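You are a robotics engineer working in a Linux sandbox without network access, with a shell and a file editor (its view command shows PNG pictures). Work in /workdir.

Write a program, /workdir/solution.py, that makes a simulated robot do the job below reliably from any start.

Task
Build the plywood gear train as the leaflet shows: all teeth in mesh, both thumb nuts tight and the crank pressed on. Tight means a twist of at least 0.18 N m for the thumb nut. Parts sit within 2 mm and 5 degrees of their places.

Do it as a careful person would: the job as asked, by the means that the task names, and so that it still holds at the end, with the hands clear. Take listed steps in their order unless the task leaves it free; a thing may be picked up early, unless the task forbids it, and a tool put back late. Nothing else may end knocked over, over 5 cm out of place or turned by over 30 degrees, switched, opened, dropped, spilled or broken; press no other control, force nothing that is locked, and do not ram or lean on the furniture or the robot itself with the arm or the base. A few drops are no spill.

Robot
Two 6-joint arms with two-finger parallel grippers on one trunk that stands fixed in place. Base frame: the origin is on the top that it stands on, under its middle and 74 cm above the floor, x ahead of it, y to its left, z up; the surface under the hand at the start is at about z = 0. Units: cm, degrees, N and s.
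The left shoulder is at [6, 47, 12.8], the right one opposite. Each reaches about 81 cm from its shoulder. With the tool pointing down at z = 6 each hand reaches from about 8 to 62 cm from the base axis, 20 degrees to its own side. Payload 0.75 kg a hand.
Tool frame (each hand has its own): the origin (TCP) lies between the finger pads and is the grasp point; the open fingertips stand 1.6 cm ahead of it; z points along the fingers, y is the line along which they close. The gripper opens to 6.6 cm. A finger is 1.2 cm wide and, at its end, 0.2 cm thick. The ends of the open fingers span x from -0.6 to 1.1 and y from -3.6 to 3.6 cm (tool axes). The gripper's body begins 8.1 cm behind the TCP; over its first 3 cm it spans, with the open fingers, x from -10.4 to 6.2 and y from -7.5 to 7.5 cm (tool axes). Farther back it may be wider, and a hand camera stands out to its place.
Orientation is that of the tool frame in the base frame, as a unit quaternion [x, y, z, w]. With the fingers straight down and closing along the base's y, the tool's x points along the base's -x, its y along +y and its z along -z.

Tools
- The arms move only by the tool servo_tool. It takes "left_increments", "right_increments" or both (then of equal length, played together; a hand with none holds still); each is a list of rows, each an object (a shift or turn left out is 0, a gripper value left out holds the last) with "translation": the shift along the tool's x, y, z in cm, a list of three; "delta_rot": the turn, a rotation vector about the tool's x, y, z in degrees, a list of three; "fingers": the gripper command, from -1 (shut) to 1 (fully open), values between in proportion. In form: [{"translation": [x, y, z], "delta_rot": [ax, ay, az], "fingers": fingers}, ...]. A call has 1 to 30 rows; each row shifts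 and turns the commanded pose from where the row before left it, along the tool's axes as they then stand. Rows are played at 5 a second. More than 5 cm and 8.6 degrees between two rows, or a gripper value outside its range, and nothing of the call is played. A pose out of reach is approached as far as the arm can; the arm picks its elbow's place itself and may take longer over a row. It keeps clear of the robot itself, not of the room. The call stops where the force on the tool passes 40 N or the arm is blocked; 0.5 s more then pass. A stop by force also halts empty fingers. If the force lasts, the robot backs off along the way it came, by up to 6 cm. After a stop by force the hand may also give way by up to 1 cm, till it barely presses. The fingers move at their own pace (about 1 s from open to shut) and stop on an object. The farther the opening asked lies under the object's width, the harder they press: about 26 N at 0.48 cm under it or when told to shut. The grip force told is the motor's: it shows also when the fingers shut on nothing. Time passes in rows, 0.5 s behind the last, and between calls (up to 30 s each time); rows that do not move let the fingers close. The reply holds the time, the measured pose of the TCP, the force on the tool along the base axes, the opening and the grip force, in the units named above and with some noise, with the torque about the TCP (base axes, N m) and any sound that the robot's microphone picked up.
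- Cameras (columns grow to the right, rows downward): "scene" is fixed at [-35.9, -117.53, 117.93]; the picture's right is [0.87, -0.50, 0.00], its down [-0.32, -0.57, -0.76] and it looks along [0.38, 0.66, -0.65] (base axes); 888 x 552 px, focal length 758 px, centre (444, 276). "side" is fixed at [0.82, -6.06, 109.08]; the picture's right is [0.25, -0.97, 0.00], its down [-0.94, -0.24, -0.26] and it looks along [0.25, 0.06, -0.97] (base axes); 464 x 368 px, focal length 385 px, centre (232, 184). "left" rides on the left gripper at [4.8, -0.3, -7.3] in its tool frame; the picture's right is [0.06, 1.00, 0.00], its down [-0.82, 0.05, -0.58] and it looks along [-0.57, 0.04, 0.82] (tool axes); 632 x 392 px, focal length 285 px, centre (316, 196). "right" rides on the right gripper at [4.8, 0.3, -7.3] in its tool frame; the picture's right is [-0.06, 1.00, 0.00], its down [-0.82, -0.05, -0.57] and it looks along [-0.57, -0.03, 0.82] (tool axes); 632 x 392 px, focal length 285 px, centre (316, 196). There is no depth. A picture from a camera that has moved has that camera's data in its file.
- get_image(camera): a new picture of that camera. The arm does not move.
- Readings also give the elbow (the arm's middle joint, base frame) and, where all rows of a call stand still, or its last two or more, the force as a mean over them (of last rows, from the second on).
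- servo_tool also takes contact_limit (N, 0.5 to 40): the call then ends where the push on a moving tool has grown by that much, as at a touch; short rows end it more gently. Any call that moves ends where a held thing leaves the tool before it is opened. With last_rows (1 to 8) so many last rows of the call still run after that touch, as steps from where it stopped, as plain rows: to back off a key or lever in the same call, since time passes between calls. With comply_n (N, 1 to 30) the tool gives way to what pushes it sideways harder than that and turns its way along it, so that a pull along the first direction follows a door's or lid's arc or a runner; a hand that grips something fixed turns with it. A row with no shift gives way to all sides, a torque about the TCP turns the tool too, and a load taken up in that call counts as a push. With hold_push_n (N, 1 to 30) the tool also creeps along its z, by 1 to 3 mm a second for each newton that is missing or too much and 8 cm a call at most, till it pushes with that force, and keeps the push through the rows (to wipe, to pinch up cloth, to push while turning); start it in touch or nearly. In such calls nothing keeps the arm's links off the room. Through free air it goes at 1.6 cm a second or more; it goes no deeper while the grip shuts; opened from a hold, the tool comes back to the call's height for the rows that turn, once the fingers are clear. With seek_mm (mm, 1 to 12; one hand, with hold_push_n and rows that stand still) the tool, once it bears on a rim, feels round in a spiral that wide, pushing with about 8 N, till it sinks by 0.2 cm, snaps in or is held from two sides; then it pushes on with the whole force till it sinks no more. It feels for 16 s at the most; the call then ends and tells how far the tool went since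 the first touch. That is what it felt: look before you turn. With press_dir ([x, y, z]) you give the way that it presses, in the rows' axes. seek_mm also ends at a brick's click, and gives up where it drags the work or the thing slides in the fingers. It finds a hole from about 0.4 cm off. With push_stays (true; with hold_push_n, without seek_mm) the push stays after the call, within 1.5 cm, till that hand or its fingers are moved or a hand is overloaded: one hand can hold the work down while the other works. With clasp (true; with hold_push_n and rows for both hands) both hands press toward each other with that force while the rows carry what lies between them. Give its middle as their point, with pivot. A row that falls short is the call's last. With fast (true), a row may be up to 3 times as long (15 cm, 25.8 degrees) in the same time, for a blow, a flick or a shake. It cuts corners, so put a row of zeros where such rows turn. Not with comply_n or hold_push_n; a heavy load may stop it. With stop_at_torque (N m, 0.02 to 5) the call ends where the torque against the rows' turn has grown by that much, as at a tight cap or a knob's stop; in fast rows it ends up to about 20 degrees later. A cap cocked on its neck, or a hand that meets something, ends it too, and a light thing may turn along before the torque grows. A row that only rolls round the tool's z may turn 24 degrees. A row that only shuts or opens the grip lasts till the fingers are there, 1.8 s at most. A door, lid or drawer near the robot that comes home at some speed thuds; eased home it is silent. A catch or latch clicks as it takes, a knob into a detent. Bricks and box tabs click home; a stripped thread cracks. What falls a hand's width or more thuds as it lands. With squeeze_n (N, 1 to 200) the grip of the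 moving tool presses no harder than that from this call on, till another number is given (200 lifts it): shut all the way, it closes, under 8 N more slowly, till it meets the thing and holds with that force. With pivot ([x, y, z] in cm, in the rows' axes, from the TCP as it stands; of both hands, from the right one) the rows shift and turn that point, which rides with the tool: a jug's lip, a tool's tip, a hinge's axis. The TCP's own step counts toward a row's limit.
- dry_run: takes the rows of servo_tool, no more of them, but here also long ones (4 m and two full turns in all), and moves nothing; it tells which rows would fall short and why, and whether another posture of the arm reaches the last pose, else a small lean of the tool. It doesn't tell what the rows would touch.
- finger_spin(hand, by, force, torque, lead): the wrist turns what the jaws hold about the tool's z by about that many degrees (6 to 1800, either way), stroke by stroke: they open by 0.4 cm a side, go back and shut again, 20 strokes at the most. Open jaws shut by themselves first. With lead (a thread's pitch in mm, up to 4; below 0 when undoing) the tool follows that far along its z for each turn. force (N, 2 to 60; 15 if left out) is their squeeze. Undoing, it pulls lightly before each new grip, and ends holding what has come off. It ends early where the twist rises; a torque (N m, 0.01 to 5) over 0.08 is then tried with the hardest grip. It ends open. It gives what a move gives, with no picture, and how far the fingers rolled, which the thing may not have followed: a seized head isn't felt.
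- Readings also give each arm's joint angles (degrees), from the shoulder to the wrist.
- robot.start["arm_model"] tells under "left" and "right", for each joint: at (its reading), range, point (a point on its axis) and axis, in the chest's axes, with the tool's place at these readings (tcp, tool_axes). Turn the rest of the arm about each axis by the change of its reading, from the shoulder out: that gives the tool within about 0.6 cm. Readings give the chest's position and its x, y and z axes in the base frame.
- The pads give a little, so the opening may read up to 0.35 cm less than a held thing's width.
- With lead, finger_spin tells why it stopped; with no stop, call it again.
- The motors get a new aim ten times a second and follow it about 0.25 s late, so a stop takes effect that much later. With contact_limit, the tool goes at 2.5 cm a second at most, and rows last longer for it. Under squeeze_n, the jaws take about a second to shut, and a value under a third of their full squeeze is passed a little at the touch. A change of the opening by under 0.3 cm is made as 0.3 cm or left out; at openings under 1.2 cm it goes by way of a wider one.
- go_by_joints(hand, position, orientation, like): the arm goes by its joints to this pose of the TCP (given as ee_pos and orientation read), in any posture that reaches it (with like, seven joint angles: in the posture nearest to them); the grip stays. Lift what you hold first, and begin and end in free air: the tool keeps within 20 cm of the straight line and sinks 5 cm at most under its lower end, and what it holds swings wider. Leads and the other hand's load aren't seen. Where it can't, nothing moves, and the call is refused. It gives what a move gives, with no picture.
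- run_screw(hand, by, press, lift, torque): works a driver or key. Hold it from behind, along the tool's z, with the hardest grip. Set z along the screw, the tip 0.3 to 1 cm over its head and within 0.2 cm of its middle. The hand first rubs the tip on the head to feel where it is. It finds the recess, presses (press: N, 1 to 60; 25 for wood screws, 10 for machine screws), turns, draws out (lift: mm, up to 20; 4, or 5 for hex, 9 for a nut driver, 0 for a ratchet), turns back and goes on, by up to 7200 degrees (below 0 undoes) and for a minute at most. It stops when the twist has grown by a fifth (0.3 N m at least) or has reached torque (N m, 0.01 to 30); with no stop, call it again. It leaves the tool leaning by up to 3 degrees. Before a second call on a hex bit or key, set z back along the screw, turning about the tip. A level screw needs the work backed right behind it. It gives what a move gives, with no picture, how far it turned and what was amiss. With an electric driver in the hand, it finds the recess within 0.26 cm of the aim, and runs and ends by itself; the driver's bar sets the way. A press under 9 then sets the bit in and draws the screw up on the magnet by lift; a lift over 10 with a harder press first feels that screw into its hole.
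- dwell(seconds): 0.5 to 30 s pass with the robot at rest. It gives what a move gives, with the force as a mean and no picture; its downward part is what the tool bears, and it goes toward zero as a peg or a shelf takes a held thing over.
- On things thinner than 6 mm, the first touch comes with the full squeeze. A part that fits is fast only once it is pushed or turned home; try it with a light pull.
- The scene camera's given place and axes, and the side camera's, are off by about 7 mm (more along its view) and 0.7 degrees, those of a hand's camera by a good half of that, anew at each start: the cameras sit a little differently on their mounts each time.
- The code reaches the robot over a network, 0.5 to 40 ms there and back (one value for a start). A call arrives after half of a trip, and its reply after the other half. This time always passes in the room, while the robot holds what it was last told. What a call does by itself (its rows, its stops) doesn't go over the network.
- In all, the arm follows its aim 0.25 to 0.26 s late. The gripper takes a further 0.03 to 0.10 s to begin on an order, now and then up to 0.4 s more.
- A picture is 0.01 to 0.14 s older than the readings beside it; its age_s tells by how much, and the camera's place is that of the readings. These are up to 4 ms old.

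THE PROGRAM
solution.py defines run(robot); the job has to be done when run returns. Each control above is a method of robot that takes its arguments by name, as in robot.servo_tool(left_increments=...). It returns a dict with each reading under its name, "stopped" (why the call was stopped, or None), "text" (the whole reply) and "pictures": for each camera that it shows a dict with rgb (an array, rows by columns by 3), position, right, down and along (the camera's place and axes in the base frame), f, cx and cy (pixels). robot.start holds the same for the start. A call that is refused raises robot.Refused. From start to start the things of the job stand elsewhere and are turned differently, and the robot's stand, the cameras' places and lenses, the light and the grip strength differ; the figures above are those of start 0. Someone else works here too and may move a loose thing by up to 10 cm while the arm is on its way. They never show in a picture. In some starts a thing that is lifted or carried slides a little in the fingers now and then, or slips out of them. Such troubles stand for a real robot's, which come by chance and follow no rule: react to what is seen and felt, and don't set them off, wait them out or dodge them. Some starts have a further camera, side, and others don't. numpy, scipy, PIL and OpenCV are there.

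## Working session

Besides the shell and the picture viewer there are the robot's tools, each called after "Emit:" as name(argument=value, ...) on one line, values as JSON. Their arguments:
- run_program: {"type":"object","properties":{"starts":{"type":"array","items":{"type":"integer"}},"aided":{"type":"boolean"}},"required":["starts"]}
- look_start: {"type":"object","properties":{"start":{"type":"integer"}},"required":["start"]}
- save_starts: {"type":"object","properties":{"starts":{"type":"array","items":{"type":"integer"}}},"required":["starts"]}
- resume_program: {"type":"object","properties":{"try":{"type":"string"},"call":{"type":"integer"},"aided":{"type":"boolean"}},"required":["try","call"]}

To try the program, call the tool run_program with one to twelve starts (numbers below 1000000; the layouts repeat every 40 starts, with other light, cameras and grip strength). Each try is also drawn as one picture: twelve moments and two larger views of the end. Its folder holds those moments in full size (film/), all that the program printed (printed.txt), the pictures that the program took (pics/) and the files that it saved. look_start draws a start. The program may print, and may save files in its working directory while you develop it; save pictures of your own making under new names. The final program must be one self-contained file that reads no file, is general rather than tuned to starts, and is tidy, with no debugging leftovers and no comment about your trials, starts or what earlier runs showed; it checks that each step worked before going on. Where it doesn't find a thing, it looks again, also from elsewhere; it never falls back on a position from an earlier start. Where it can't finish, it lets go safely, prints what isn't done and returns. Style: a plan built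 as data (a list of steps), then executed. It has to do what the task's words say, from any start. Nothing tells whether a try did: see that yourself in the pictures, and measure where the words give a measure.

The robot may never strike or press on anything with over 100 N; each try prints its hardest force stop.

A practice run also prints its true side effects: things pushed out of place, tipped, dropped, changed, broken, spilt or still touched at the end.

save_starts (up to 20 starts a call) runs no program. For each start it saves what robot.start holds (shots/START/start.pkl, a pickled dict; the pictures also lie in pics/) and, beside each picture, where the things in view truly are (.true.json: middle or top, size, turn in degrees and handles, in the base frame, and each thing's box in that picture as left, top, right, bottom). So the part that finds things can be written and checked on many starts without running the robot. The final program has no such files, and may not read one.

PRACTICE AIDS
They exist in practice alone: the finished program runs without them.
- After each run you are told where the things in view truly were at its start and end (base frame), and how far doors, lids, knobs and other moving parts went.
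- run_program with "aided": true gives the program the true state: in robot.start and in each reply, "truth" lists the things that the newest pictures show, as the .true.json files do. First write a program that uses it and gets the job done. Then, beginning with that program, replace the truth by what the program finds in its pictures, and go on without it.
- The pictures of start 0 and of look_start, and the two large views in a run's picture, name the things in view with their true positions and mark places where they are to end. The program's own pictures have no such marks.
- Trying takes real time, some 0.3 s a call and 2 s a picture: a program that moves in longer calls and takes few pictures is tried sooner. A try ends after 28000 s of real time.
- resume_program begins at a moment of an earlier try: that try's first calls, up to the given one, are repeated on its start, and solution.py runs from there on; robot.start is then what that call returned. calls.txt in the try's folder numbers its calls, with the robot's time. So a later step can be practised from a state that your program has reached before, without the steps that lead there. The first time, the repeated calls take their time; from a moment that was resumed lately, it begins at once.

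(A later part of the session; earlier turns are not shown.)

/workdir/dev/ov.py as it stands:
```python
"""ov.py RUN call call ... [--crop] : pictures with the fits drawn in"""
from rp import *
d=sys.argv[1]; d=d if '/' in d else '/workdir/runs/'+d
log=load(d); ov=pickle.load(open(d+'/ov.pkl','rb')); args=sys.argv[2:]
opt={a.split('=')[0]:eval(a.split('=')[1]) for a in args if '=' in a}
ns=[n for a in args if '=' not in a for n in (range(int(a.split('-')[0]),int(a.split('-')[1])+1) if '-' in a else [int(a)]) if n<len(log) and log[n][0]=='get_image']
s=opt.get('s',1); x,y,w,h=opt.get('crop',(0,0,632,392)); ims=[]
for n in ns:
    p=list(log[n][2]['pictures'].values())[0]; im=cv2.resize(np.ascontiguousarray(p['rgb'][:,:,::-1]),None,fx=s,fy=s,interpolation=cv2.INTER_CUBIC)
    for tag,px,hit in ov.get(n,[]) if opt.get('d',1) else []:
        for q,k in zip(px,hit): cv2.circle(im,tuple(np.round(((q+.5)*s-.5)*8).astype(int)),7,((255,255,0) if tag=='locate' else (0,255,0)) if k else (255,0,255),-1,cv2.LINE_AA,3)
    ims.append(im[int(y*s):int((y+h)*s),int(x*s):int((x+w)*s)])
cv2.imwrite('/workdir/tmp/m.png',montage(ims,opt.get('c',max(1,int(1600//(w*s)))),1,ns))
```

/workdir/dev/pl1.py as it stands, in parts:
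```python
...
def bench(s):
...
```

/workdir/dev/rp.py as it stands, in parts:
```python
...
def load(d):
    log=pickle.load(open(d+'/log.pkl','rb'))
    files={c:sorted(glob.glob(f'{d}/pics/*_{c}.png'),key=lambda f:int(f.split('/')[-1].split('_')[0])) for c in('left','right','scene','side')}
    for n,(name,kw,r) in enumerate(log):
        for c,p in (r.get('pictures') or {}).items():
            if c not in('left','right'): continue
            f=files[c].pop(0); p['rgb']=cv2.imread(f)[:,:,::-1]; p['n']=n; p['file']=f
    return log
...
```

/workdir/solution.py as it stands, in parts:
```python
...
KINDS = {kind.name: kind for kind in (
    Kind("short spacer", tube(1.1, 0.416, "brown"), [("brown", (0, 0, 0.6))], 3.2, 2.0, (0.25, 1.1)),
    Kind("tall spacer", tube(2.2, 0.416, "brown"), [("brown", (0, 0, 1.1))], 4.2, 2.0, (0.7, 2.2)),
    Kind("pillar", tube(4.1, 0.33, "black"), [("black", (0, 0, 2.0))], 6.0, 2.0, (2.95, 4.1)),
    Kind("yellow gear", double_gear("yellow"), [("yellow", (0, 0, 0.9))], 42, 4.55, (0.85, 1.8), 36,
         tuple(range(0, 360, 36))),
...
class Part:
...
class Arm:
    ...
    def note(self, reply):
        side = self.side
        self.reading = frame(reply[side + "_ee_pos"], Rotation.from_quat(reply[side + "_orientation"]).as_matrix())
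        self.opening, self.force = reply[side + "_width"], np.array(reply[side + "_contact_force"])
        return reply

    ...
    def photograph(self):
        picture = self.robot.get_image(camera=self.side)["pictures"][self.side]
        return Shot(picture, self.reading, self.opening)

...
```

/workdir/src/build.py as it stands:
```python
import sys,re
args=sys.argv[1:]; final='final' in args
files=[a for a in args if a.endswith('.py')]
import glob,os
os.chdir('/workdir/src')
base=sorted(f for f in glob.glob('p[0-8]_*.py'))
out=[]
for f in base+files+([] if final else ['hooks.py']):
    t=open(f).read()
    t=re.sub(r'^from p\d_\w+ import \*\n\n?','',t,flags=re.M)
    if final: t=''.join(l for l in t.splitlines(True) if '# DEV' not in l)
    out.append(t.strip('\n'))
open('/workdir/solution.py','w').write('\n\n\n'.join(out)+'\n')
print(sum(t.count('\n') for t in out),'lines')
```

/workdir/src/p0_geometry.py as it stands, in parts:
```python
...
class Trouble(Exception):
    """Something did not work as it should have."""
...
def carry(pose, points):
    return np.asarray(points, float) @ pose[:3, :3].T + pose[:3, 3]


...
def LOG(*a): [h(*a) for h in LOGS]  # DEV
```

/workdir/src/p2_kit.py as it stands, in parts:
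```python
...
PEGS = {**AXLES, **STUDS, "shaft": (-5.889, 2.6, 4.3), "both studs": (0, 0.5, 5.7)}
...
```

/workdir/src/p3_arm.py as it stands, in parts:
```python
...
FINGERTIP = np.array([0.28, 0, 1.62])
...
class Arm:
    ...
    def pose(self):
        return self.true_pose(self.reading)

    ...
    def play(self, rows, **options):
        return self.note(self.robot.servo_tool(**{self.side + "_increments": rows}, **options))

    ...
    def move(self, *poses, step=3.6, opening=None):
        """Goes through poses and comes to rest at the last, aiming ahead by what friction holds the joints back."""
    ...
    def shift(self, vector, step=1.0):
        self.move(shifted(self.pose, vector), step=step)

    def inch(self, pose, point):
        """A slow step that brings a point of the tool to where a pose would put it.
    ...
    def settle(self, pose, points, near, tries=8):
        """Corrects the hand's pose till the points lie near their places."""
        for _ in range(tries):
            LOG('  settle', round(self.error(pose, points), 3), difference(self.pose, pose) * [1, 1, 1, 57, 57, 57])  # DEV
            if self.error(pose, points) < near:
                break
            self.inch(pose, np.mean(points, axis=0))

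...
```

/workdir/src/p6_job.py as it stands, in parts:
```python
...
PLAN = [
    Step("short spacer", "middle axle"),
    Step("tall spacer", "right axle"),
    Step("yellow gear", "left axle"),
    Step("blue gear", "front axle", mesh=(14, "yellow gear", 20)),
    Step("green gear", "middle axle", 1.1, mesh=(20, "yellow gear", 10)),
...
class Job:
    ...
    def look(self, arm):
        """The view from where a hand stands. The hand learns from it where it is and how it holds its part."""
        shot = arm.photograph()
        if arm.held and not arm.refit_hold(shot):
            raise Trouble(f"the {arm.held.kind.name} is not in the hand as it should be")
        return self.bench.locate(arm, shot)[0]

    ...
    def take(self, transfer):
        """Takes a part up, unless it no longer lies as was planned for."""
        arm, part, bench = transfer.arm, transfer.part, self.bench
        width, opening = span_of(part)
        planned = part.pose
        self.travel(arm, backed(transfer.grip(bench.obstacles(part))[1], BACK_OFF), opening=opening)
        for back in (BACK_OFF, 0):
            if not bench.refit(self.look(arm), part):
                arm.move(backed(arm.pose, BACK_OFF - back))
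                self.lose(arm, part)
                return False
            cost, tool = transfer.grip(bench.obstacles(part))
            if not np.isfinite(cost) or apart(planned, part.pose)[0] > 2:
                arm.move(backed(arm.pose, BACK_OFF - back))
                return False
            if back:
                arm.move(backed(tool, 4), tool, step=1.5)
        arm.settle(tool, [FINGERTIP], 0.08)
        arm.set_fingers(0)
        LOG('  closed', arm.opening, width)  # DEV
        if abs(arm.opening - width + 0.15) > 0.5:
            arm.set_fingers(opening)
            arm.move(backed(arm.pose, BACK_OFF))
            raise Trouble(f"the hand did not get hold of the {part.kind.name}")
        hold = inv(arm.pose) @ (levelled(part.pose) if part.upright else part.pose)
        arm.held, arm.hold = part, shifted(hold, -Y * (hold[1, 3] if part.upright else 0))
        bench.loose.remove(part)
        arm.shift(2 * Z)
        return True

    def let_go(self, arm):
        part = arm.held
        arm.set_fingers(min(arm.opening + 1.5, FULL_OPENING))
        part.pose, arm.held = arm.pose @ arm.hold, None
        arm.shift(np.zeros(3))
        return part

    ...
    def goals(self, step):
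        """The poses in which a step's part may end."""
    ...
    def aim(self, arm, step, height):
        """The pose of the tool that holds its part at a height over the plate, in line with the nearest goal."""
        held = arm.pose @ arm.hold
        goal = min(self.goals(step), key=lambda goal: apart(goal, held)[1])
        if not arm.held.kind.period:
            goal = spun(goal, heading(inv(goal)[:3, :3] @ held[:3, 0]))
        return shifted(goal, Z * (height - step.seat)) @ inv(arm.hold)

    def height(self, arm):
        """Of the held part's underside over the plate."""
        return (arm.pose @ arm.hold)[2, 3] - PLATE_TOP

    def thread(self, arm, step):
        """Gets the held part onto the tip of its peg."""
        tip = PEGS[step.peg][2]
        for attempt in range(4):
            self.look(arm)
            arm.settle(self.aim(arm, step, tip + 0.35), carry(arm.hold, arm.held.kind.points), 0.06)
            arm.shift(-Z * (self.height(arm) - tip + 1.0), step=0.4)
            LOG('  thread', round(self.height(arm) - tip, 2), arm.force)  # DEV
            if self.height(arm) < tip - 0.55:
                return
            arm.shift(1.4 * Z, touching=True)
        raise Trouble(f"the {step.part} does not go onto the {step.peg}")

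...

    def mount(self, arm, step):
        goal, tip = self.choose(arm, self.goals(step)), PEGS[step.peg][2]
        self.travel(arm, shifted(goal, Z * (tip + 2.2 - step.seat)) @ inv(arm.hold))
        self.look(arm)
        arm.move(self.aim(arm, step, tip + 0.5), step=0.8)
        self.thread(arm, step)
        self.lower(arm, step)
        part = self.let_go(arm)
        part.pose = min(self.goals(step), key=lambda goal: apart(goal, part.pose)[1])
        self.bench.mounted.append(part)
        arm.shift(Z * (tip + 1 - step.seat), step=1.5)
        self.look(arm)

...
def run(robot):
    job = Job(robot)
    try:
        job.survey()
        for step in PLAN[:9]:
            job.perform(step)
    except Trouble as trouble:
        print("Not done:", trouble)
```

```bash
cd /workdir && python - <<'EOF'
p='src/p6_job.py'; t=open(p).read()
a=t.index('    def thread('); b=t.index('    def mount(')
t=t[:a]+'''    def sink(self, arm, step, height, enough):
        """Inches the held part down toward a height. Returns whether it gets down far enough."""
        for _ in range(3):
            arm.inch(self.aim(arm, step, max(height, self.height(arm) - 0.6)), arm.hold[:3, 3])
            LOG('  sink', round(self.height(arm) - enough, 2), (arm.pose @ arm.hold)[:2, 3] - self.goals(step)[0][:2, 3], arm.force)  # DEV
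            if self.height(arm) < enough:
                return True
        return False

    def thread(self, arm, step):
        """Gets the held part onto the tip of its peg."""
        tip = PEGS[step.peg][2]
        for attempt in range(5):
            self.look(arm)
            arm.settle(self.aim(arm, step, tip + 0.25), carry(arm.hold, arm.held.kind.points), 0.07, 5)
            if self.sink(arm, step, tip - 0.8, tip - 0.5):
                return
            if attempt:
                self.look(arm)
                reply = arm.play([{}] * 3, hold_push_n=6, seek_mm=3, press_dir=list(-arm.pose[2, :3]))
                arm.aim = arm.reading
                LOG('  seek', round(self.height(arm) - tip, 2), (arm.pose @ arm.hold)[:2, 3] - self.goals(step)[0][:2, 3], reply['text'][:400])  # DEV
                self.look(arm)
                if self.height(arm) < tip - 0.5:
                    return
            arm.move(self.aim(arm, step, tip + 0.7), step=0.5)
        raise Trouble(f"the {step.part} does not go onto the {step.peg}")

    def lower(self, arm, step):
        """Lowers the held part along its peg to its seat."""
        for attempt in range(5):
            arm.move(self.aim(arm, step, step.seat + (1.0 if step.mesh else 0.3)), step=0.6)
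            if step.mesh:
                self.look(arm)
                arm.settle(self.aim(arm, step, step.seat + 0.95), carry(arm.hold, arm.held.kind.points), 0.08, 3)
            if self.sink(arm, step, step.seat - 0.15, step.seat + 0.2):
                return
        raise Trouble(f"the {step.part} does not go down")

'''+t[b:]
t=t.replace("arm.move(self.aim(arm, step, tip + 0.5), step=0.8)","arm.move(self.aim(arm, step, tip + 0.6), step=0.6)")
t=t.replace("arm.settle(tool, [FINGERTIP], 0.08)","arm.settle(tool, [FINGERTIP], 0.12, 4)")
t=t.replace("        arm.shift(np.zeros(3))\n","")
t=t.replace("for step in PLAN[:9]:","for step in PLAN:")
open(p,'w').write(t)
EOF
echo 'PLAN[:] = PLAN[6:9]' > src/x_plan.py; python src/build.py x_plan.py
```

```text
1513 lines
```

Emit:
run_program(starts=[8,15])

```text
start 8: the program ran to its end; ended at 207 s after 129 calls; force stops 0; side effects: none; picture: runs/012_start8/film.png
truly, at the start (base frame, cm): short spacer middle [13.0, 0.6, 0.6], turned 52.0 degrees; tall spacer middle [39.4, 19.8, 1.1], turned -117.0 degrees; black pillar middle [18.9, -32.0, 2.1], turned -133.0 degrees; black pillar middle [16.4, 5.6, 2.1], turned 81.0 degrees; blue gear middle [28.7, 29.6, 2.2], turned 33.0 degrees; yellow gear middle [9.5, 16.5, 0.9], turned 44.0 degrees; green gear middle [27.5, 43.8, 0.9], turned -134.0 degrees; red gear middle [34.9, -20.3, 0.9], turned -108.0 degrees; gear bridge middle [41.0, -0.8, 1.7], turned -95.0 degrees; thumb nut middle [22.4, -12.2, 0.7], turned 128.0 degrees; thumb nut middle [4.0, -31.6, 0.7], turned 52.0 degrees; orange crank middle [33.2, -10.6, 1.0], turned -70.0 degrees; bridge rest middle [41.0, -0.8, 0.7], turned -95.0 degrees; leaflet middle [62.6, 21.8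, 13.3], turned -101.0 degrees
truly, at the end (base frame, cm): short spacer middle [13.0, 0.6, 0.6], turned 52.0 degrees; tall spacer middle [39.4, 19.8, 1.1], turned -117.0 degrees; black pillar middle [30.0, -1.2, 3.9], turned -135.0 degrees; black pillar middle [30.0, 21.1, 3.9], turned 81.0 degrees; blue gear middle [28.7, 29.6, 2.2], turned 33.0 degrees; yellow gear middle [9.5, 16.5, 0.9], turned 44.0 degrees; green gear middle [27.5, 43.8, 0.9], turned -134.0 degrees; red gear middle [34.9, -20.3, 0.9], turned -108.0 degrees; gear bridge middle [30.0, 9.9, 6.2], turned -90.0 degrees; thumb nut middle [22.4, -12.2, 0.7], turned 128.0 degrees; thumb nut middle [4.0, -31.6, 0.7], turned 52.0 degrees; orange crank middle [33.2, -10.6, 1.0], turned -70.0 degrees; bridge rest middle [41.0, -0.8, 0.7], turned -96.0 degrees; leaflet middle [62.6, 21.8, 13.3], turned -101.0 degrees

start 15: the program ran to its end; ended at 146 s after 92 calls; force stops 0; side effects: none; picture: runs/012_start15/film.png
truly, at the start (base frame, cm): short spacer middle [12.9, 4.8, 0.6], turned -135.0 degrees; tall spacer middle [42.5, 31.6, 1.1], turned -102.0 degrees; black pillar middle [30.3, -34.0, 2.1], turned 33.0 degrees; black pillar middle [18.8, -3.4, 2.1], turned -104.0 degrees; blue gear middle [36.0, 31.6, 2.2], turned -3.0 degrees; yellow gear middle [7.3, 14.7, 0.9], turned 94.0 degrees; green gear middle [37.1, 41.6, 0.9], turned 78.0 degrees; red gear middle [1.5, -30.0, 0.9], turned -88.0 degrees; gear bridge middle [45.5, 7.0, 1.7], turned -68.0 degrees; thumb nut middle [42.9, -8.6, 0.7], turned 140.0 degrees; thumb nut middle [29.3, -18.8, 0.7], turned -95.0 degrees; orange crank middle [17.0, -26.2, 1.0], turned -100.0 degrees; bridge rest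 middle [45.5, 7.0, 0.7], turned -68.0 degrees; leaflet middle [63.7, 16.2, 13.3], turned -92.0 degrees
truly, at the end (base frame, cm): short spacer middle [12.9, 4.8, 0.6], turned -135.0 degrees; tall spacer middle [42.5, 31.6, 1.1], turned -102.0 degrees; black pillar middle [30.0, -1.2, 3.9], turned 57.0 degrees; black pillar middle [30.0, 21.2, 3.9], turned -104.0 degrees; blue gear middle [36.0, 31.6, 2.2], turned -3.0 degrees; yellow gear middle [7.3, 14.7, 0.9], turned 94.0 degrees; green gear middle [37.1, 41.6, 0.9], turned 78.0 degrees; red gear middle [1.5, -30.0, 0.9], turned -88.0 degrees; gear bridge middle [30.0, 10.0, 6.2], turned -90.0 degrees; thumb nut middle [42.9, -8.6, 0.7], turned 140.0 degrees; thumb nut middle [29.3, -18.8, 0.7], turned -95.0 degrees; orange crank middle [17.0, -26.2, 1.0], turned -100.0 degrees; bridge rest middle [45.5, 7.1, 0.7], turned -68.0 degrees; leaflet middle [63.7, 16.2, 13.3], turned -92.0 degrees
```

```bash
cd /workdir && grep -v -e settle -e refit runs/012_start8/dbg.txt | sed -n '/survey/,$p' | cut -c1-330 | head -90
```

```text
[51 97s] survey [30.    9.82] [('short spacer', [12.9, 1.1, -0.1], 0.43), ('tall spacer', [39.4, 20.1, -0.0], 0.23), ('pillar', [18.7, -31.7, -0.2], 0.59), ('pillar', [16.3, 6.1, -0.2], 0.55), ('yellow gear', [9.5, 16.8, -0.2], 0.36), ('green gear', [27.6, 44.2, -0.2], 0.38), ('red gear', [34.8, -20.2, -0.0], 0.29), ('blue gear'
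[51 97s] transfer pillar on the left stud left 0 0.6 True
[54 104s]   locate 265 0.94 [-0.03 -0.05 -0.07  0.03 -0.1  -1.17] [0.03 0.03 0.04 0.08 0.16 0.09] [0.]
[56 107s]   locate 131 0.96 [-0.1  -0.02  0.02  0.    0.08 -0.63] [0.04 0.07 0.03 0.31 0.2  0.27] [0.]
[60 112s]   closed 1.87 2.0
[63 116s]   hold 86 0.89 [-0.04  0.01  0.03  0.26  0.33 -0.  ] [0.02 0.01 0.06 0.2  0.38 2.98]
[63 116s]   locate 201 0.89 [ 0.09  0.    0.03 -0.05  0.16 -0.5 ] [0.06 0.08 0.05 0.33 0.26 0.11] [0.]
[65 117s]   hold 85 0.88 [-0.   -0.   -0.01  0.03 -0.08  0.  ] [0.02 0.01 0.06 0.2  0.38 2.98]
[65 117s]   locate 167 0.94 [ 0.05 -0.04 -0.    0.1   0.1  -0.32] [0.05 0.06 0.04 0.28 0.21 0.1 ] [0.]
[67 120s]   sink -0.1 [-0.    0.02] [1.9 0.1 3.7]
[69 124s]   sink -0.25 [ 0.05 -0.02] [ 2.2 -1.2  9.1]
[72 127s]   locate 264 0.86 [ 0.04 -0.02  0.01  0.29  0.15 -0.16] [0.02 0.02 0.03 0.14 0.12 0.07] [-0. -0.]
[72 127s] transfer pillar on the right stud right 0 0.9 True
[78 136s]   closed 1.85 2.0
[81 141s]   hold 84 0.87 [-0.02 -0.02  0.14  0.    0.38  0.  ] [0.02 0.01 0.06 0.2  0.4  2.98]
[81 141s]   locate 396 0.95 [-0.02 -0.04 -0.09  0.05 -0.16  0.11] [0.03 0.02 0.03 0.09 0.13 0.05] [-0.  0.]
[83 142s]   hold 84 0.87 [ 0.    0.   -0.   -0.03  0.02  0.  ] [0.02 0.01 0.06 0.21 0.4  2.98]
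[83 142s]   locate 373 0.95 [-0.01 -0.02  0.    0.08 -0.03  0.14] [0.03 0.02 0.03 0.1  0.13 0.05] [-0. -0.]
[89 148s]   sink 0.6 [0. 0.] [ 6.7 11.1  2.8]
[90 151s]   sink -0.29 [ 0.02 -0.02] [1.4 1.5 2.6]
[92 156s]   sink -0.3 [0.03 0.02] [ 6.9 11.9  2.2]
[95 158s]   locate 487 0.93 [-0.    0.04  0.02 -0.   -0.01  0.05] [0.02 0.01 0.02 0.08 0.11 0.04] [0. 0. 0.]
[95 158s] transfer bridge on the both studs left 10 4.3 True
[98 168s]   locate 55 0.96 [-0.01  0.02 -0.09  0.03 -0.22 -0.26] [0.1  0.12 0.2  0.4  0.78 0.62] [-0. -0.]
[104 175s]   closed 2.29 2.4
[107 179s]   hold 330 0.93 [-0.04 -0.01  0.02  0.02  0.31 -0.22] [0.01 0.01 0.02 0.6  0.09 0.12]
[107 179s]   locate 120 0.97 [-0.04 -0.06 -0.05 -0.22  0.11 -0.49] [0.05 0.05 0.03 0.17 0.22 0.19] [0.]
[109 180s]   hold 330 0.93 [ 0.    0.   -0.01  0.02  0.03 -0.01] [0.01 0.01 0.02 0.6  0.09 0.12]
[109 180s]   locate 119 0.97 [ 0.    0.   -0.02 -0.14 -0.08 -0.25] [0.04 0.04 0.02 0.15 0.19 0.19] [0.]
[115 189s]   sink 0.3 [-0.04  0.03] [0.6 0.  4.2]
[116 190s]   sink -0.29 [-0.04  0.04] [ 2.  -1.9  3.2]
[118 193s]   sink 0.24 [0.01 0.03] [ 1.4  1.1 15.1]
[119 194s]   sink 0.25 [0.01 0.02] [-1.4  2.6 14.3]
[120 196s]   sink 0.27 [0.02 0.01] [-1.   1.8 14.7]
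[122 199s]   sink 0.22 [0.01 0.03] [ 2.1  0.6 13.9]
[123 200s]   sink 0.21 [ 0.02 -0.01] [ 1.2  2.4 16.9]
[124 202s]   sink 0.22 [ 0.03 -0.  ] [ 1.9 -0.1 16.7]
[126 205s]   sink -0.18 [0.01 0.02] [ 0.4 -0.3  6.8]
[129 207s]   locate 482 0.93 [-0.01  0.03 -0.03 -0.19 -0.02 -0.31] [0.01 0.01 0.01 0.07 0.06 0.07] [-0.    0.22]
[129 207s] END cpu 36
```

```bash
cd /workdir && cat >> src/hooks.py <<'EOF'
_states = {}
def _dump(job, label):
    P = lambda p: (p.kind.name, p.pose, p.trust)
    b = job.bench
    _states[len(_ROBOT.log) - 1 + _BASE[0]] = _pickle.dumps(dict(label=label, plate=b.plate, leaflet=b.leaflet, rest=b.rest, loose=[P(p) for p in b.loose], mounted=[P(p) for p in b.mounted],
        out=[a.side for a in job.out], arms=[dict(mis=dict(a.misreading.__dict__), mount=a.mount, white=a.white, aim=a.aim, hold=a.hold, held=a.held and P(a.held)) for a in job.arms]))
    _pickle.dump(_states, open('states.pkl', 'wb')); LOG('STATE', len(_ROBOT.log) - 1 + _BASE[0], label)
_BASE = [0]
def _wrap(name):
    plain = getattr(Job, name)
    def method(job, *a):
        if job.bench.plate is not None: _dump(job, f'{name} {a[-1]}')
        return plain(job, *a)
    setattr(Job, name, method)
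for _n in ('perform', 'mount', 'screw', 'press'):
    if hasattr(Job, _n): _wrap(_n)
def resumed(robot, folder, call):
    s = _pickle.loads(_pickle.load(open(f'/workdir/runs/{folder}/states.pkl', 'rb'))[call]); _BASE[0] = call
    robot.start = {**robot.dwell(seconds=0.5), 'pictures': _pickle.load(open('/workdir/shots/0/start.pkl', 'rb'))['pictures']}
    job = Job(robot); b = job.bench; P = lambda p: Part(KINDS[p[0]], *p[1:])
    b.plate, b.leaflet, b.rest, b.loose, b.mounted = s['plate'], s['leaflet'], s['rest'], [P(p) for p in s['loose']], [P(p) for p in s['mounted']]
    job.out = [a for a in job.arms if a.side in s['out']]
    for a, d in zip(job.arms, s['arms']):
        a.misreading.__dict__.update(d['mis']); a.mount, a.white, a.aim, a.hold, a.held = d['mount'], d['white'], d['aim'], d['hold'], d['held'] and P(d['held'])
    return job
EOF
python - <<'EOF'
p='/workdir/src/p6_job.py'; t=open(p).read()
t=t.replace('''        self.thread(arm, step)
        self.lower(arm, step)
        part = self.let_go(arm)
''','''        if step.fasten:
            getattr(self, step.fasten)(arm, step)
        else:
            self.thread(arm, step)
            self.lower(arm, step)
        part = self.let_go(arm)
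''')
t=t.replace('''    def mount(''','''    def screw(self, arm, step):
        tip = PEGS[step.peg][2]
        self.look(arm)
        arm.settle(self.aim(arm, step, tip + 0.25), carry(arm.hold, arm.held.kind.points), 0.07, 5)
        self.sink(arm, step, tip - 0.8, tip - 0.7)
        self.look(arm)
        for _ in range(4):
            reply = arm.note(self.robot.finger_spin(hand=arm.side, by=1080, torque=0.25, lead=1.0))
            arm.aim = arm.reading
            LOG('  spin', round(self.height(arm) - tip, 2), reply['text'][:600])  # DEV
            arm.photograph()

    def press(self, arm, step):
        tip = PEGS[step.peg][2]
        self.look(arm)
        arm.settle(self.aim(arm, step, tip + 0.25), carry(arm.hold, arm.held.kind.points), 0.07, 5)
        self.sink(arm, step, tip - 0.8, tip - 0.7)
        self.look(arm)
        for force in (10, 20, 30):
            reply = arm.play([{}] * 8, hold_push_n=force)
            arm.aim = arm.reading
            LOG('  press', round(self.height(arm) - step.seat, 2), reply['text'][:600])  # DEV
            self.look(arm)

    def mount(''')
open(p,'w').write(t)
EOF
echo 'PLAN[:] = PLAN[6:11]' > src/x_plan.py; python src/build.py x_plan.py; cp solution.py tmp/a.py; grep search runs/012_start8/dbg.txt | tail -3;  grep -e sink -e seek runs/012_start15/dbg.txt | cut -c1-100
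```

```text
1565 lines
[45 85s] search ['crank']
[47 89s] search ['crank']
[49 93s] search ['crank']
[36 70s]   sink -0.08 [-0.03 -0.01] [ 4.5 -2.3  2.3]
[38 73s]   sink -0.3 [ 0.03 -0.07] [ 1.5 -1.4  9.8]
[58 98s]   sink 0.73 [0.17 0.15] [3.8 8.1 3.2]
[59 100s]   sink -0.27 [ 0.08 -0.01] [-1.   0.8  1.3]
[61 104s]   sink -0.22 [0.1  0.06] [5.4 9.9 0.9]
[85 139s]   sink 0.34 [-0.02 -0.06] [ 0.9 -0.9  3.2]
[86 140s]   sink -0.2 [-0.05  0.06] [ 1.3 -1.3  3.4]
[88 143s]   sink 0.16 [-0.07 -0.06] [ 3.1 -3.1 11.4]
[89 144s]   sink -0.18 [-0.07 -0.  ] [-2.4  3.9  5.5]
```

Emit:
run_program(starts=[18])

```text
start 18: the program ran to its end; ended at 496 s after 216 calls; force stops 1, the hardest at 40 N; side effects: none; picture: runs/013_start18/film.png
truly, at the start (base frame, cm): short spacer middle [12.6, -6.2, 0.6], turned 52.0 degrees; tall spacer middle [21.9, -6.9, 1.1], turned -150.0 degrees; black pillar middle [27.7, -56.8, 2.1], turned -34.0 degrees; black pillar middle [41.1, -46.9, 2.1], turned 65.0 degrees; blue gear middle [22.8, 17.1, 2.2], turned -98.0 degrees; yellow gear middle [50.6, 29.7, 0.9], turned 8.0 degrees; green gear middle [39.9, 17.1, 0.9], turned 62.0 degrees; red gear middle [22.1, -32.3, 0.9], turned 60.0 degrees; gear bridge middle [46.8, -11.4, 1.7], turned -99.0 degrees; thumb nut middle [40.4, -37.3, 0.7], turned 126.0 degrees; thumb nut middle [45.6, -28.0, 0.7], turned -68.0 degrees; orange crank middle [26.4, -47.5, 1.0], turned -90.0 degrees; bridge rest middle [46.8, -11.4, 0.7], turned -99.0 degrees; leaflet middle [64.0, -18.2, 13.3], turned -94.0 degrees
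truly, at the end (base frame, cm): short spacer middle [12.6, -6.2, 0.6], turned 52.0 degrees; tall spacer middle [21.9, -6.9, 1.1], turned -150.0 degrees; black pillar middle [35.0, -21.3, 3.9], turned -32.0 degrees; black pillar middle [35.0, 1.2, 3.9], turned 114.0 degrees; blue gear middle [22.8, 17.1, 2.2], turned -98.0 degrees; yellow gear middle [50.6, 29.7, 0.9], turned 8.0 degrees; green gear middle [39.9, 17.1, 0.9], turned 62.0 degrees; red gear middle [22.1, -32.3, 0.9], turned 60.0 degrees; gear bridge middle [35.0, -9.9, 6.2], turned -90.0 degrees; thumb nut middle [48.0, -39.1, 0.7], turned 133.0 degrees; thumb nut middle [35.0, 1.2, 7.7], turned 100.0 degrees; orange crank middle [26.4, -47.5, 1.0], turned -90.0 degrees; bridge rest middle [46.9, -11.4, 0.7], turned -99.0 degrees; leaflet middle [64.0, -18.2, 13.3], turned -94.0 degrees
Not done: the right arm was stopped: stopped in row 25 (right hand): the force on the tool passed its limit at 40 N (the readings are from after the stop); the commanded pose is now the measured one
```

```bash
cd /workdir && grep -v -e settle -e refit runs/013_start18/dbg.txt | sed -n '/perform bridge/,$p' | cut -c1-700 | head -90
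```

```text
[107 174s] STATE 107 perform bridge on the both studs
[107 174s] transfer bridge on the both studs right 0 1.9 True
[109 177s]   locate 90 0.97 [ 0.03 -0.01  0.11 -0.11 -0.32  0.93] [0.08 0.08 0.2  0.44 0.61 0.36] [-0.]
[114 184s]   closed 2.28 2.4
[115 185s] STATE 115 mount bridge on the both studs
[117 187s]   hold 242 0.91 [-0.03 -0.01 -0.03  0.06  0.03  0.09] [0.02 0.01 0.03 0.69 0.13 0.05]
[117 187s]   locate 122 0.94 [ 0.06 -0.01 -0.    0.04  0.05 -0.25] [0.05 0.05 0.02 0.2  0.24 0.17] [0.]
[119 188s]   hold 241 0.9 [ 0.   -0.   -0.01  0.08  0.03 -0.01] [0.02 0.01 0.03 0.69 0.13 0.05]
[119 188s]   locate 120 0.95 [ 0.   -0.03 -0.01  0.07  0.12 -0.25] [0.04 0.05 0.02 0.18 0.21 0.17] [0.]
[125 197s]   sink 0.63 [0.05 0.05] [-0.1  1.3  9.1]
[126 199s]   sink 0.09 [ 0.03 -0.01] [ 1.9  2.  10.9]
[127 200s]   sink 0.09 [ 0.04 -0.  ] [ 1.7  2.4 13.7]
[129 201s]   hold 244 0.92 [-0.02  0.    0.   -0.03 -2.89 -0.04] [0.02 0.01 0.03 0.7  0.13 0.06]
[129 201s]   locate 119 0.94 [ 0.   -0.03  0.   -0.01  0.02 -0.15] [0.04 0.05 0.02 0.2  0.22 0.17] [0.]
[135 210s]   sink 0.11 [0.04 0.05] [0.8 1.7 2.9]
[136 212s]   sink -0.37 [0.05 0.02] [ 0.4 -1.2  2.6]
[138 214s]   sink -0.18 [-0.01  0.03] [1.2 2.  7.2]
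[141 216s]   locate 393 0.92 [ 0.01 -0.04  0.    0.2   0.16  0.03] [0.01 0.01 0.01 0.08 0.06 0.07] [-0.   -0.13]
[141 216s] STATE 141 perform thumb nut on the left stud
[141 216s] transfer thumb nut on the left stud right 0 3.6 False
[149 229s]   closed 2.69 2.7
[152 234s]   hold 69 0.8 [-0.29 -0.02  0.26  0.12 -3.23  0.28] [0.04 0.02 0.05 0.79 0.91 1.97]
[155 238s] transfer thumb nut on the left stud left 0 1.5 True
[158 248s]   locate 178 0.96 [-0.1  -0.05 -0.07 -0.12  0.05 -0.75] [0.04 0.04 0.06 0.12 0.14 0.13] [0.   0.17]
[165 257s]   closed 2.64 2.7
[166 258s] STATE 166 mount thumb nut on the left stud
[168 261s]   hold 51 0.61 [-0.1  -0.    0.19 -0.09 -0.76  0.83] [0.04 0.02 0.04 0.83 1.36 1.91]
[168 261s]   locate 165 0.89 [-0.06  0.02 -0.04 -0.04 -0.09  0.08] [0.03 0.03 0.03 0.17 0.15 0.08] [0.   0.   0.39]
[169 262s] STATE 169 screw thumb nut on the left stud
[170 262s]   hold 56 0.67 [-0.   -0.   -0.01  0.07 -1.24 -0.06] [0.04 0.02 0.05 0.8  1.09 1.98]
[170 262s]   locate 186 0.94 [-0.04 -0.05 -0.01  0.06 -0.25  0.1 ] [0.03 0.02 0.03 0.15 0.13 0.07] [ 0.    0.   -0.08]
[176 271s]   sink 0.56 [ 0.03 -0.21] [  7.  -12.5   1.3]
[177 272s]   sink 0.12 [ 0.03 -0.14] [  9.1 -16.6   2.7]
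[178 275s]   sink 0.11 [ 0.03 -0.14] [-6.7 10.3  5.1]
[179 275s]   hold 55 0.65 [-0.02  0.01 -0.   -0.17 -1.37  0.14] [0.04 0.02 0.05 0.79 1.09 1.96]
[179 275s]   locate 155 0.93 [-0.05  0.    0.04  0.22 -0.15  0.13] [0.02 0.02 0.03 0.21 0.13 0.09] [0.   0.   0.11]
[180 313s] STOPPED finger_spin the arm has no room for the strokes
[180 313s]   spin -0.7 time_s: 313.2
left_ee_pos: [34.92, 1.58, 8.92]
left_orientation: [0.899, -0.437, -0.038, -0.001]
left_contact_force: [-6.7, 11.2, -0.6]
left_moment: [-0.2, -0.01, 0.08]
left_width: 2.69
left_grip_force: 12.5
left_joint angles: [56.7, 44.3, 0.0, 48.2, 2.1, 91.4, -175.2]
left_elbow: [19.81, 25.91, 30.12]
right_ee_pos: [27.69, -47.37, 21.21]
right_orientation: [-0.013, 1.0, -0.012, -0.015]
right_contact_force: [1.2, -0.5, -0.4]
right_moment: [-0.01, -0.04, -0.04]
right_width: 4.2
right_grip_force: 0.0
right_joint angles: [0.4, -25.8, 0.0, 118.1, -1.5, 89.4, -1.2]
right_elbow: [-1.67, -47.01, 42.4
[182 347s] STOPPED finger_spin the arm has no room for the strokes
[182 347s]   spin -1.22 time_s: 347.0
left_ee_pos: [34.86, 1.68, 8.4]
left_orientation: [0.898, -0.439, -0.039, -0.006]
left_contact_force: [-4.5, 9.3, -0.2]
left_moment: [-0.05, -0.12, 0.05]
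left_width: 2.69
left_grip_force: 16.0
left_joint angles: [56.9, 44.3, 0.0, 49.1, 1.7, 90.7, -175.3]
left_elbow: [19.81, 25.91, 30.12]
right_ee_pos: [27.68, -47.38, 21.22]
right_orientation: [-0.013, 1.0, -0.012, -0.015]
right_contact_force: [0.0, 0.4, 0.4]
right_moment: [-0.02, 0.02, -0.02]
right_width: 4.2
right_grip_force: 0.1
right_joint angles: [0.3, -25.8, 0.0, 118.1, -1.5, 89.4, -1.2]
right_elbow: [-1.67, -47.01, 42.4]
ch
[184 371s] STOPPED finger_spin the arm has no room for the strokes
[184 371s]   spin -1.19 time_s: 370.8
left_ee_pos: [34.82, 1.72, 8.43]
left_orientation: [0.897, -0.441, -0.037, -0.013]
left_contact_force: [8.9, -12.4, 6.8]
left_moment: [0.1, 0.2, 0.05]
left_width: 2.69
left_grip_force: 12.4
left_joint angles: [57.2, 44.4, 0.0, 49.0, 0.9, 91.0, -175.2]
left_elbow: [19.68, 25.8, 30.12]
right_ee_pos: [27.68, -47.38, 21.22]
right_orientation: [-0.014, 1.0, -0.012, -0.014]
right_contact_force: [0.3, 0.1, 0.2]
right_moment: [-0.02, -0.01, -0.02]
right_width: 4.2
right_grip_force: 0.1
right_joint angles: [0.3, -25.9, 0.0, 118.1, -1.5, 89.4, -1.2]
```

```bash
cd /workdir/dev && python - <<'EOF'
import pickle
log=pickle.load(open('../runs/013_start18/log.pkl','rb'))
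for n,(name,kw,r) in enumerate(log):
    if n>=178 and 'text' in r and name!='get_image' and n<192:
        extra=[l for l in r['text'].splitlines() if not l.startswith(('left_','right_','chest'))]
        print(n,name,r['left_ee_pos'],r['left_joint angles'][-1],r['left_width'],extra, [k for k in r if not k.startswith(('left','right','chest'))])
EOF
tail -32 ../runs/013_start18/dbg.txt | grep -v '^left\|^right' | cut -c1-200; python ov.py 013_start18 148 152 168 170 179 181 183 185 187 s=2 'crop=(190,30,260,230)' c=4
```

```text
178 servo_tool [35.13, 1.35, 9.03] 8.0 2.64 ['time_s: 274.9', "left joints allow a turn about the tool's z of: [180.0, -160.0]"] ['stopped', 'text', 'time_s', 'pictures']
180 finger_spin [34.92, 1.58, 8.92] -175.2 2.69 ['time_s: 313.2', 'fingers rolled: 195.0', 'strokes: 5', 'stopped: the arm has no room for the strokes'] ['stopped', 'text', 'time_s', 'fingers rolled', 'strokes', 'pictures']
182 finger_spin [34.86, 1.68, 8.4] -175.3 2.69 ['time_s: 347.0', 'fingers rolled: 3.0', 'strokes: 3', 'stopped: the arm has no room for the strokes'] ['stopped', 'text', 'time_s', 'fingers rolled', 'strokes', 'pictures']
184 finger_spin [34.82, 1.72, 8.43] -175.2 2.69 ['time_s: 370.8', 'fingers rolled: 3.0', 'strokes: 3', 'stopped: the arm has no room for the strokes'] ['stopped', 'text', 'time_s', 'fingers rolled', 'strokes', 'pictures']
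186 finger_spin [34.75, 1.82, 8.55] -175.2 2.69 ['time_s: 394.9', 'fingers rolled: 3.0', 'strokes: 3', 'stopped: the arm has no room for the strokes'] ['stopped', 'text', 'time_s', 'fingers rolled', 'strokes', 'pictures']
188 servo_tool [34.74, 1.84, 8.55] -175.2 4.15 ['time_s: 396.7', "left joints allow a turn about the tool's z of: [0.0, -350.0]"] ['stopped', 'text', 'time_s', 'pictures']
189 servo_tool [34.78, 1.72, 10.96] -175.2 4.15 ['time_s: 397.9', "left joints allow a turn about the tool's z of: [0.0, -350.0]"] ['stopped', 'text', 'time_s', 'pictures']
191 servo_tool [33.33, 42.4, 19.99] -31.6 4.15 ['time_s: 404.9', "left joints allow a turn about the tool's z of: [140.0, -200.0]"] ['stopped', 'text', 'time_s', 'pictures']
[186 395s]   spin -1.06 time_s: 394.9

[190 398s]   locate 138 0.65 [ 0.23 -0.34 -0.12  0.46  0.73 -0.69] [0.01 0.03 0.03 0.21 0.11 0.09] [-0.   -0.   -1.19 -0.67]
[190 398s] STATE 190 perform thumb nut on the right stud
[190 398s] transfer thumb nut on the right stud right 0 3.9 True
[194 409s]   refit 0 0.0 [0. 0. 0. 0. 0. 0.] [ 40.72 -37.27  -0.25]
[197 412s] search ['crank']
[199 416s]   locate 554 0.58 [ 0.16 -0.01  0.06 -0.03  0.44 -0.06] [0.11 0.08 0.12 0.13 0.2  0.09] [-0.   -0.   -0.    0.15  0.23]
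[199 416s] transfer thumb nut on the right stud right 0 4.6 True
[201 420s]   refit 81 0.84 [-0.15  0.22  0.25  0.53 -0.03 13.34] [ 48.51 -40.39   0.04]
[203 423s]   refit 70 0.76 [-0.01 -0.02  0.05 -0.    0.46 13.57] [ 48.5  -40.4    0.09]
[203 423s]   settle 0.358 [  0.12   0.04  -0.31  -0.44   0.37 -73.2 ]
[209 457s]   settle 1.742 [ -0.5    2.19   0.25 -11.27  -9.79 -25.09]
[214 484s]   settle 2.723 [ -1.09   3.06   0.3  -11.9   -9.51 -23.56]
[216 496s] STOPPED servo_tool stopped in row 25 (right hand): the force on the tool passed its limit at 40 N (the readings are from after the stop); the commanded pose is now the measured one
[216 496s] END cpu 37
```

View /workdir/tmp/m.png

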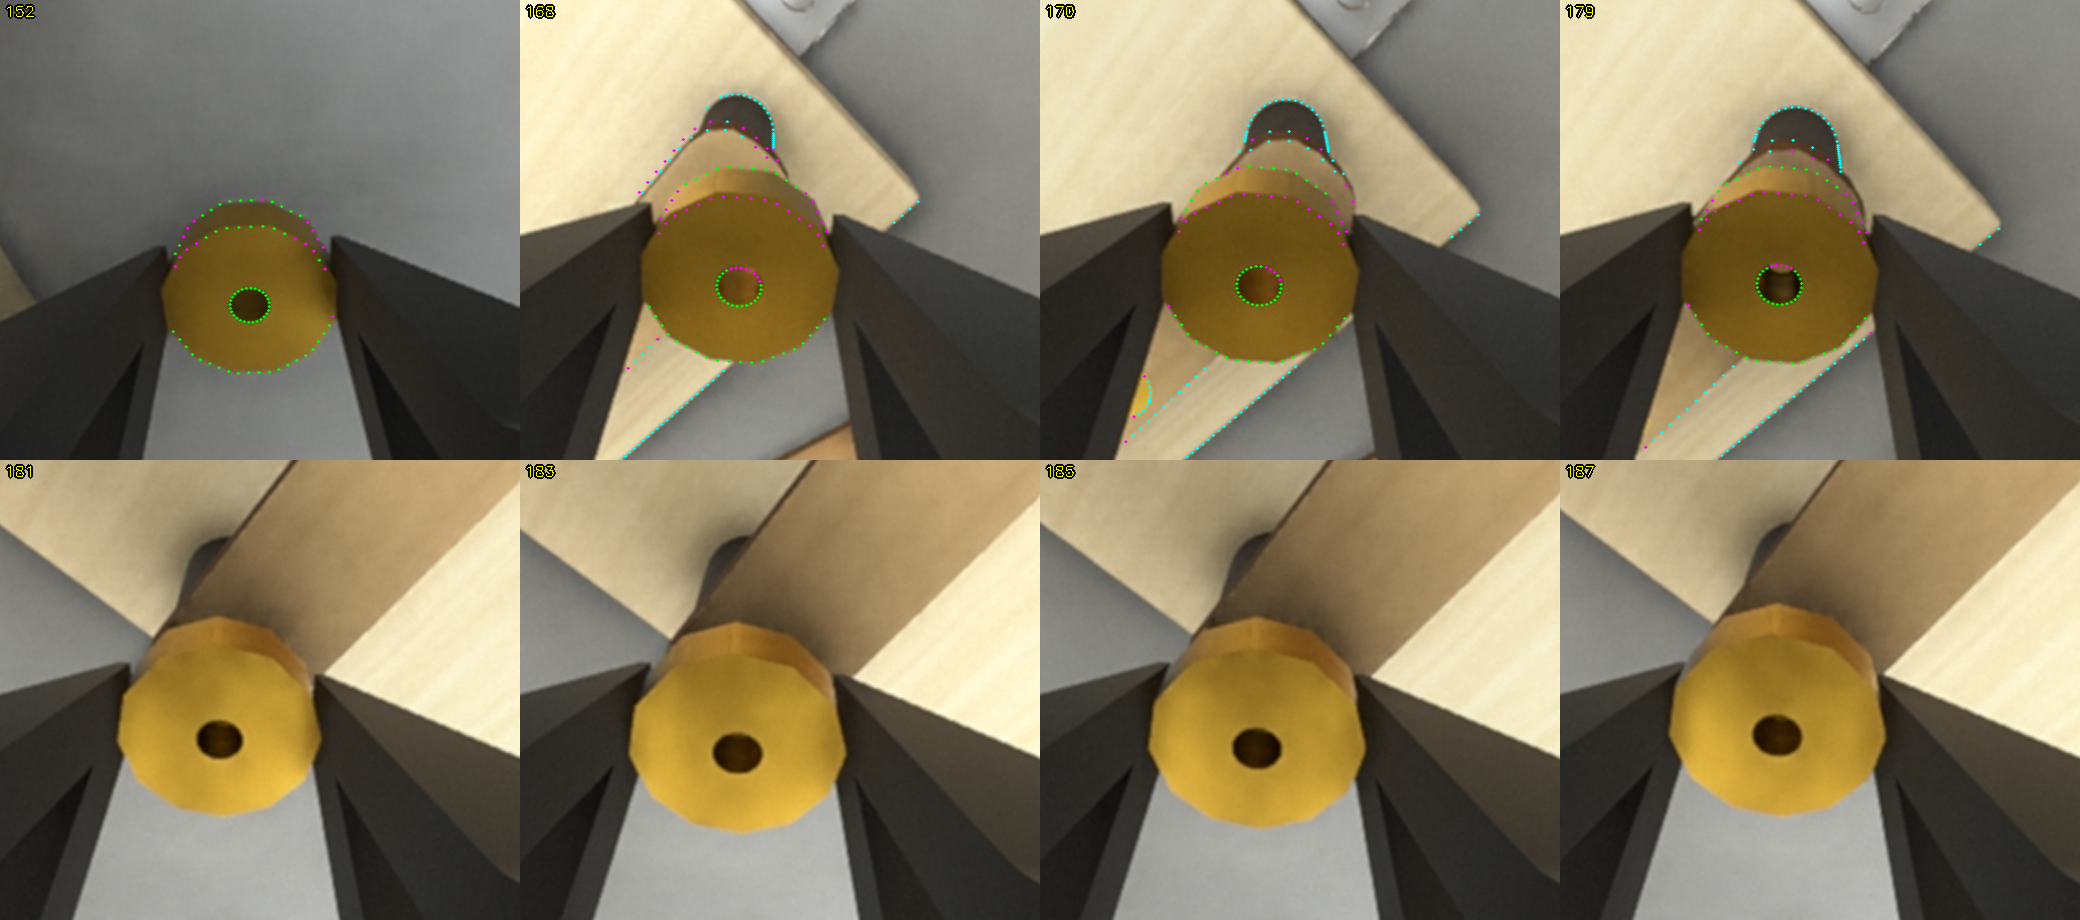

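```bash
cd /workdir/dev && python ov.py 013_start18 145 146 147 185 160 159 158 201 203 s=4 'crop=(250,50,140,190)' c=4 d=0; sed -n '/STATE 141/,/STATE 166/p' ../runs/013_start18/dbg.txt | grep -e refit -e hold | cut -c1-150; sed -n 178,190p ../runs/013_start18/calls.txt | cut -c1-200
```

```text
[143 221s]   refit 81 0.84 [-0.21 -0.    0.21  0.16 -0.47 12.5 ] [ 45.72 -27.94  -0.02]
[145 223s]   refit 75 0.78 [-0.07  0.01  0.05 -0.44  0.26  0.65] [ 45.65 -27.93   0.02]
[152 234s]   hold 69 0.8 [-0.29 -0.02  0.26  0.12 -3.23  0.28] [0.04 0.02 0.05 0.79 0.91 1.97]
[158 248s]   refit 85 0.89 [ 0.04 -0.12 -0.12 -0.72 -1.49 -1.16] [20.23 -0.03 -0.12]
[160 250s]   refit 62 0.65 [-0.01  0.06  0.11  0.88  0.78  1.65] [20.21  0.04 -0.01]
178 274.9 s servo_tool
179 275.0 s get_image
180 313.2 s finger_spin
181 313.3 s get_image
182 347.0 s finger_spin
183 347.0 s get_image
184 370.8 s finger_spin
185 370.8 s get_image
186 394.9 s finger_spin
187 394.9 s get_image
188 396.7 s servo_tool
189 397.9 s servo_tool
190 397.9 s get_image
```

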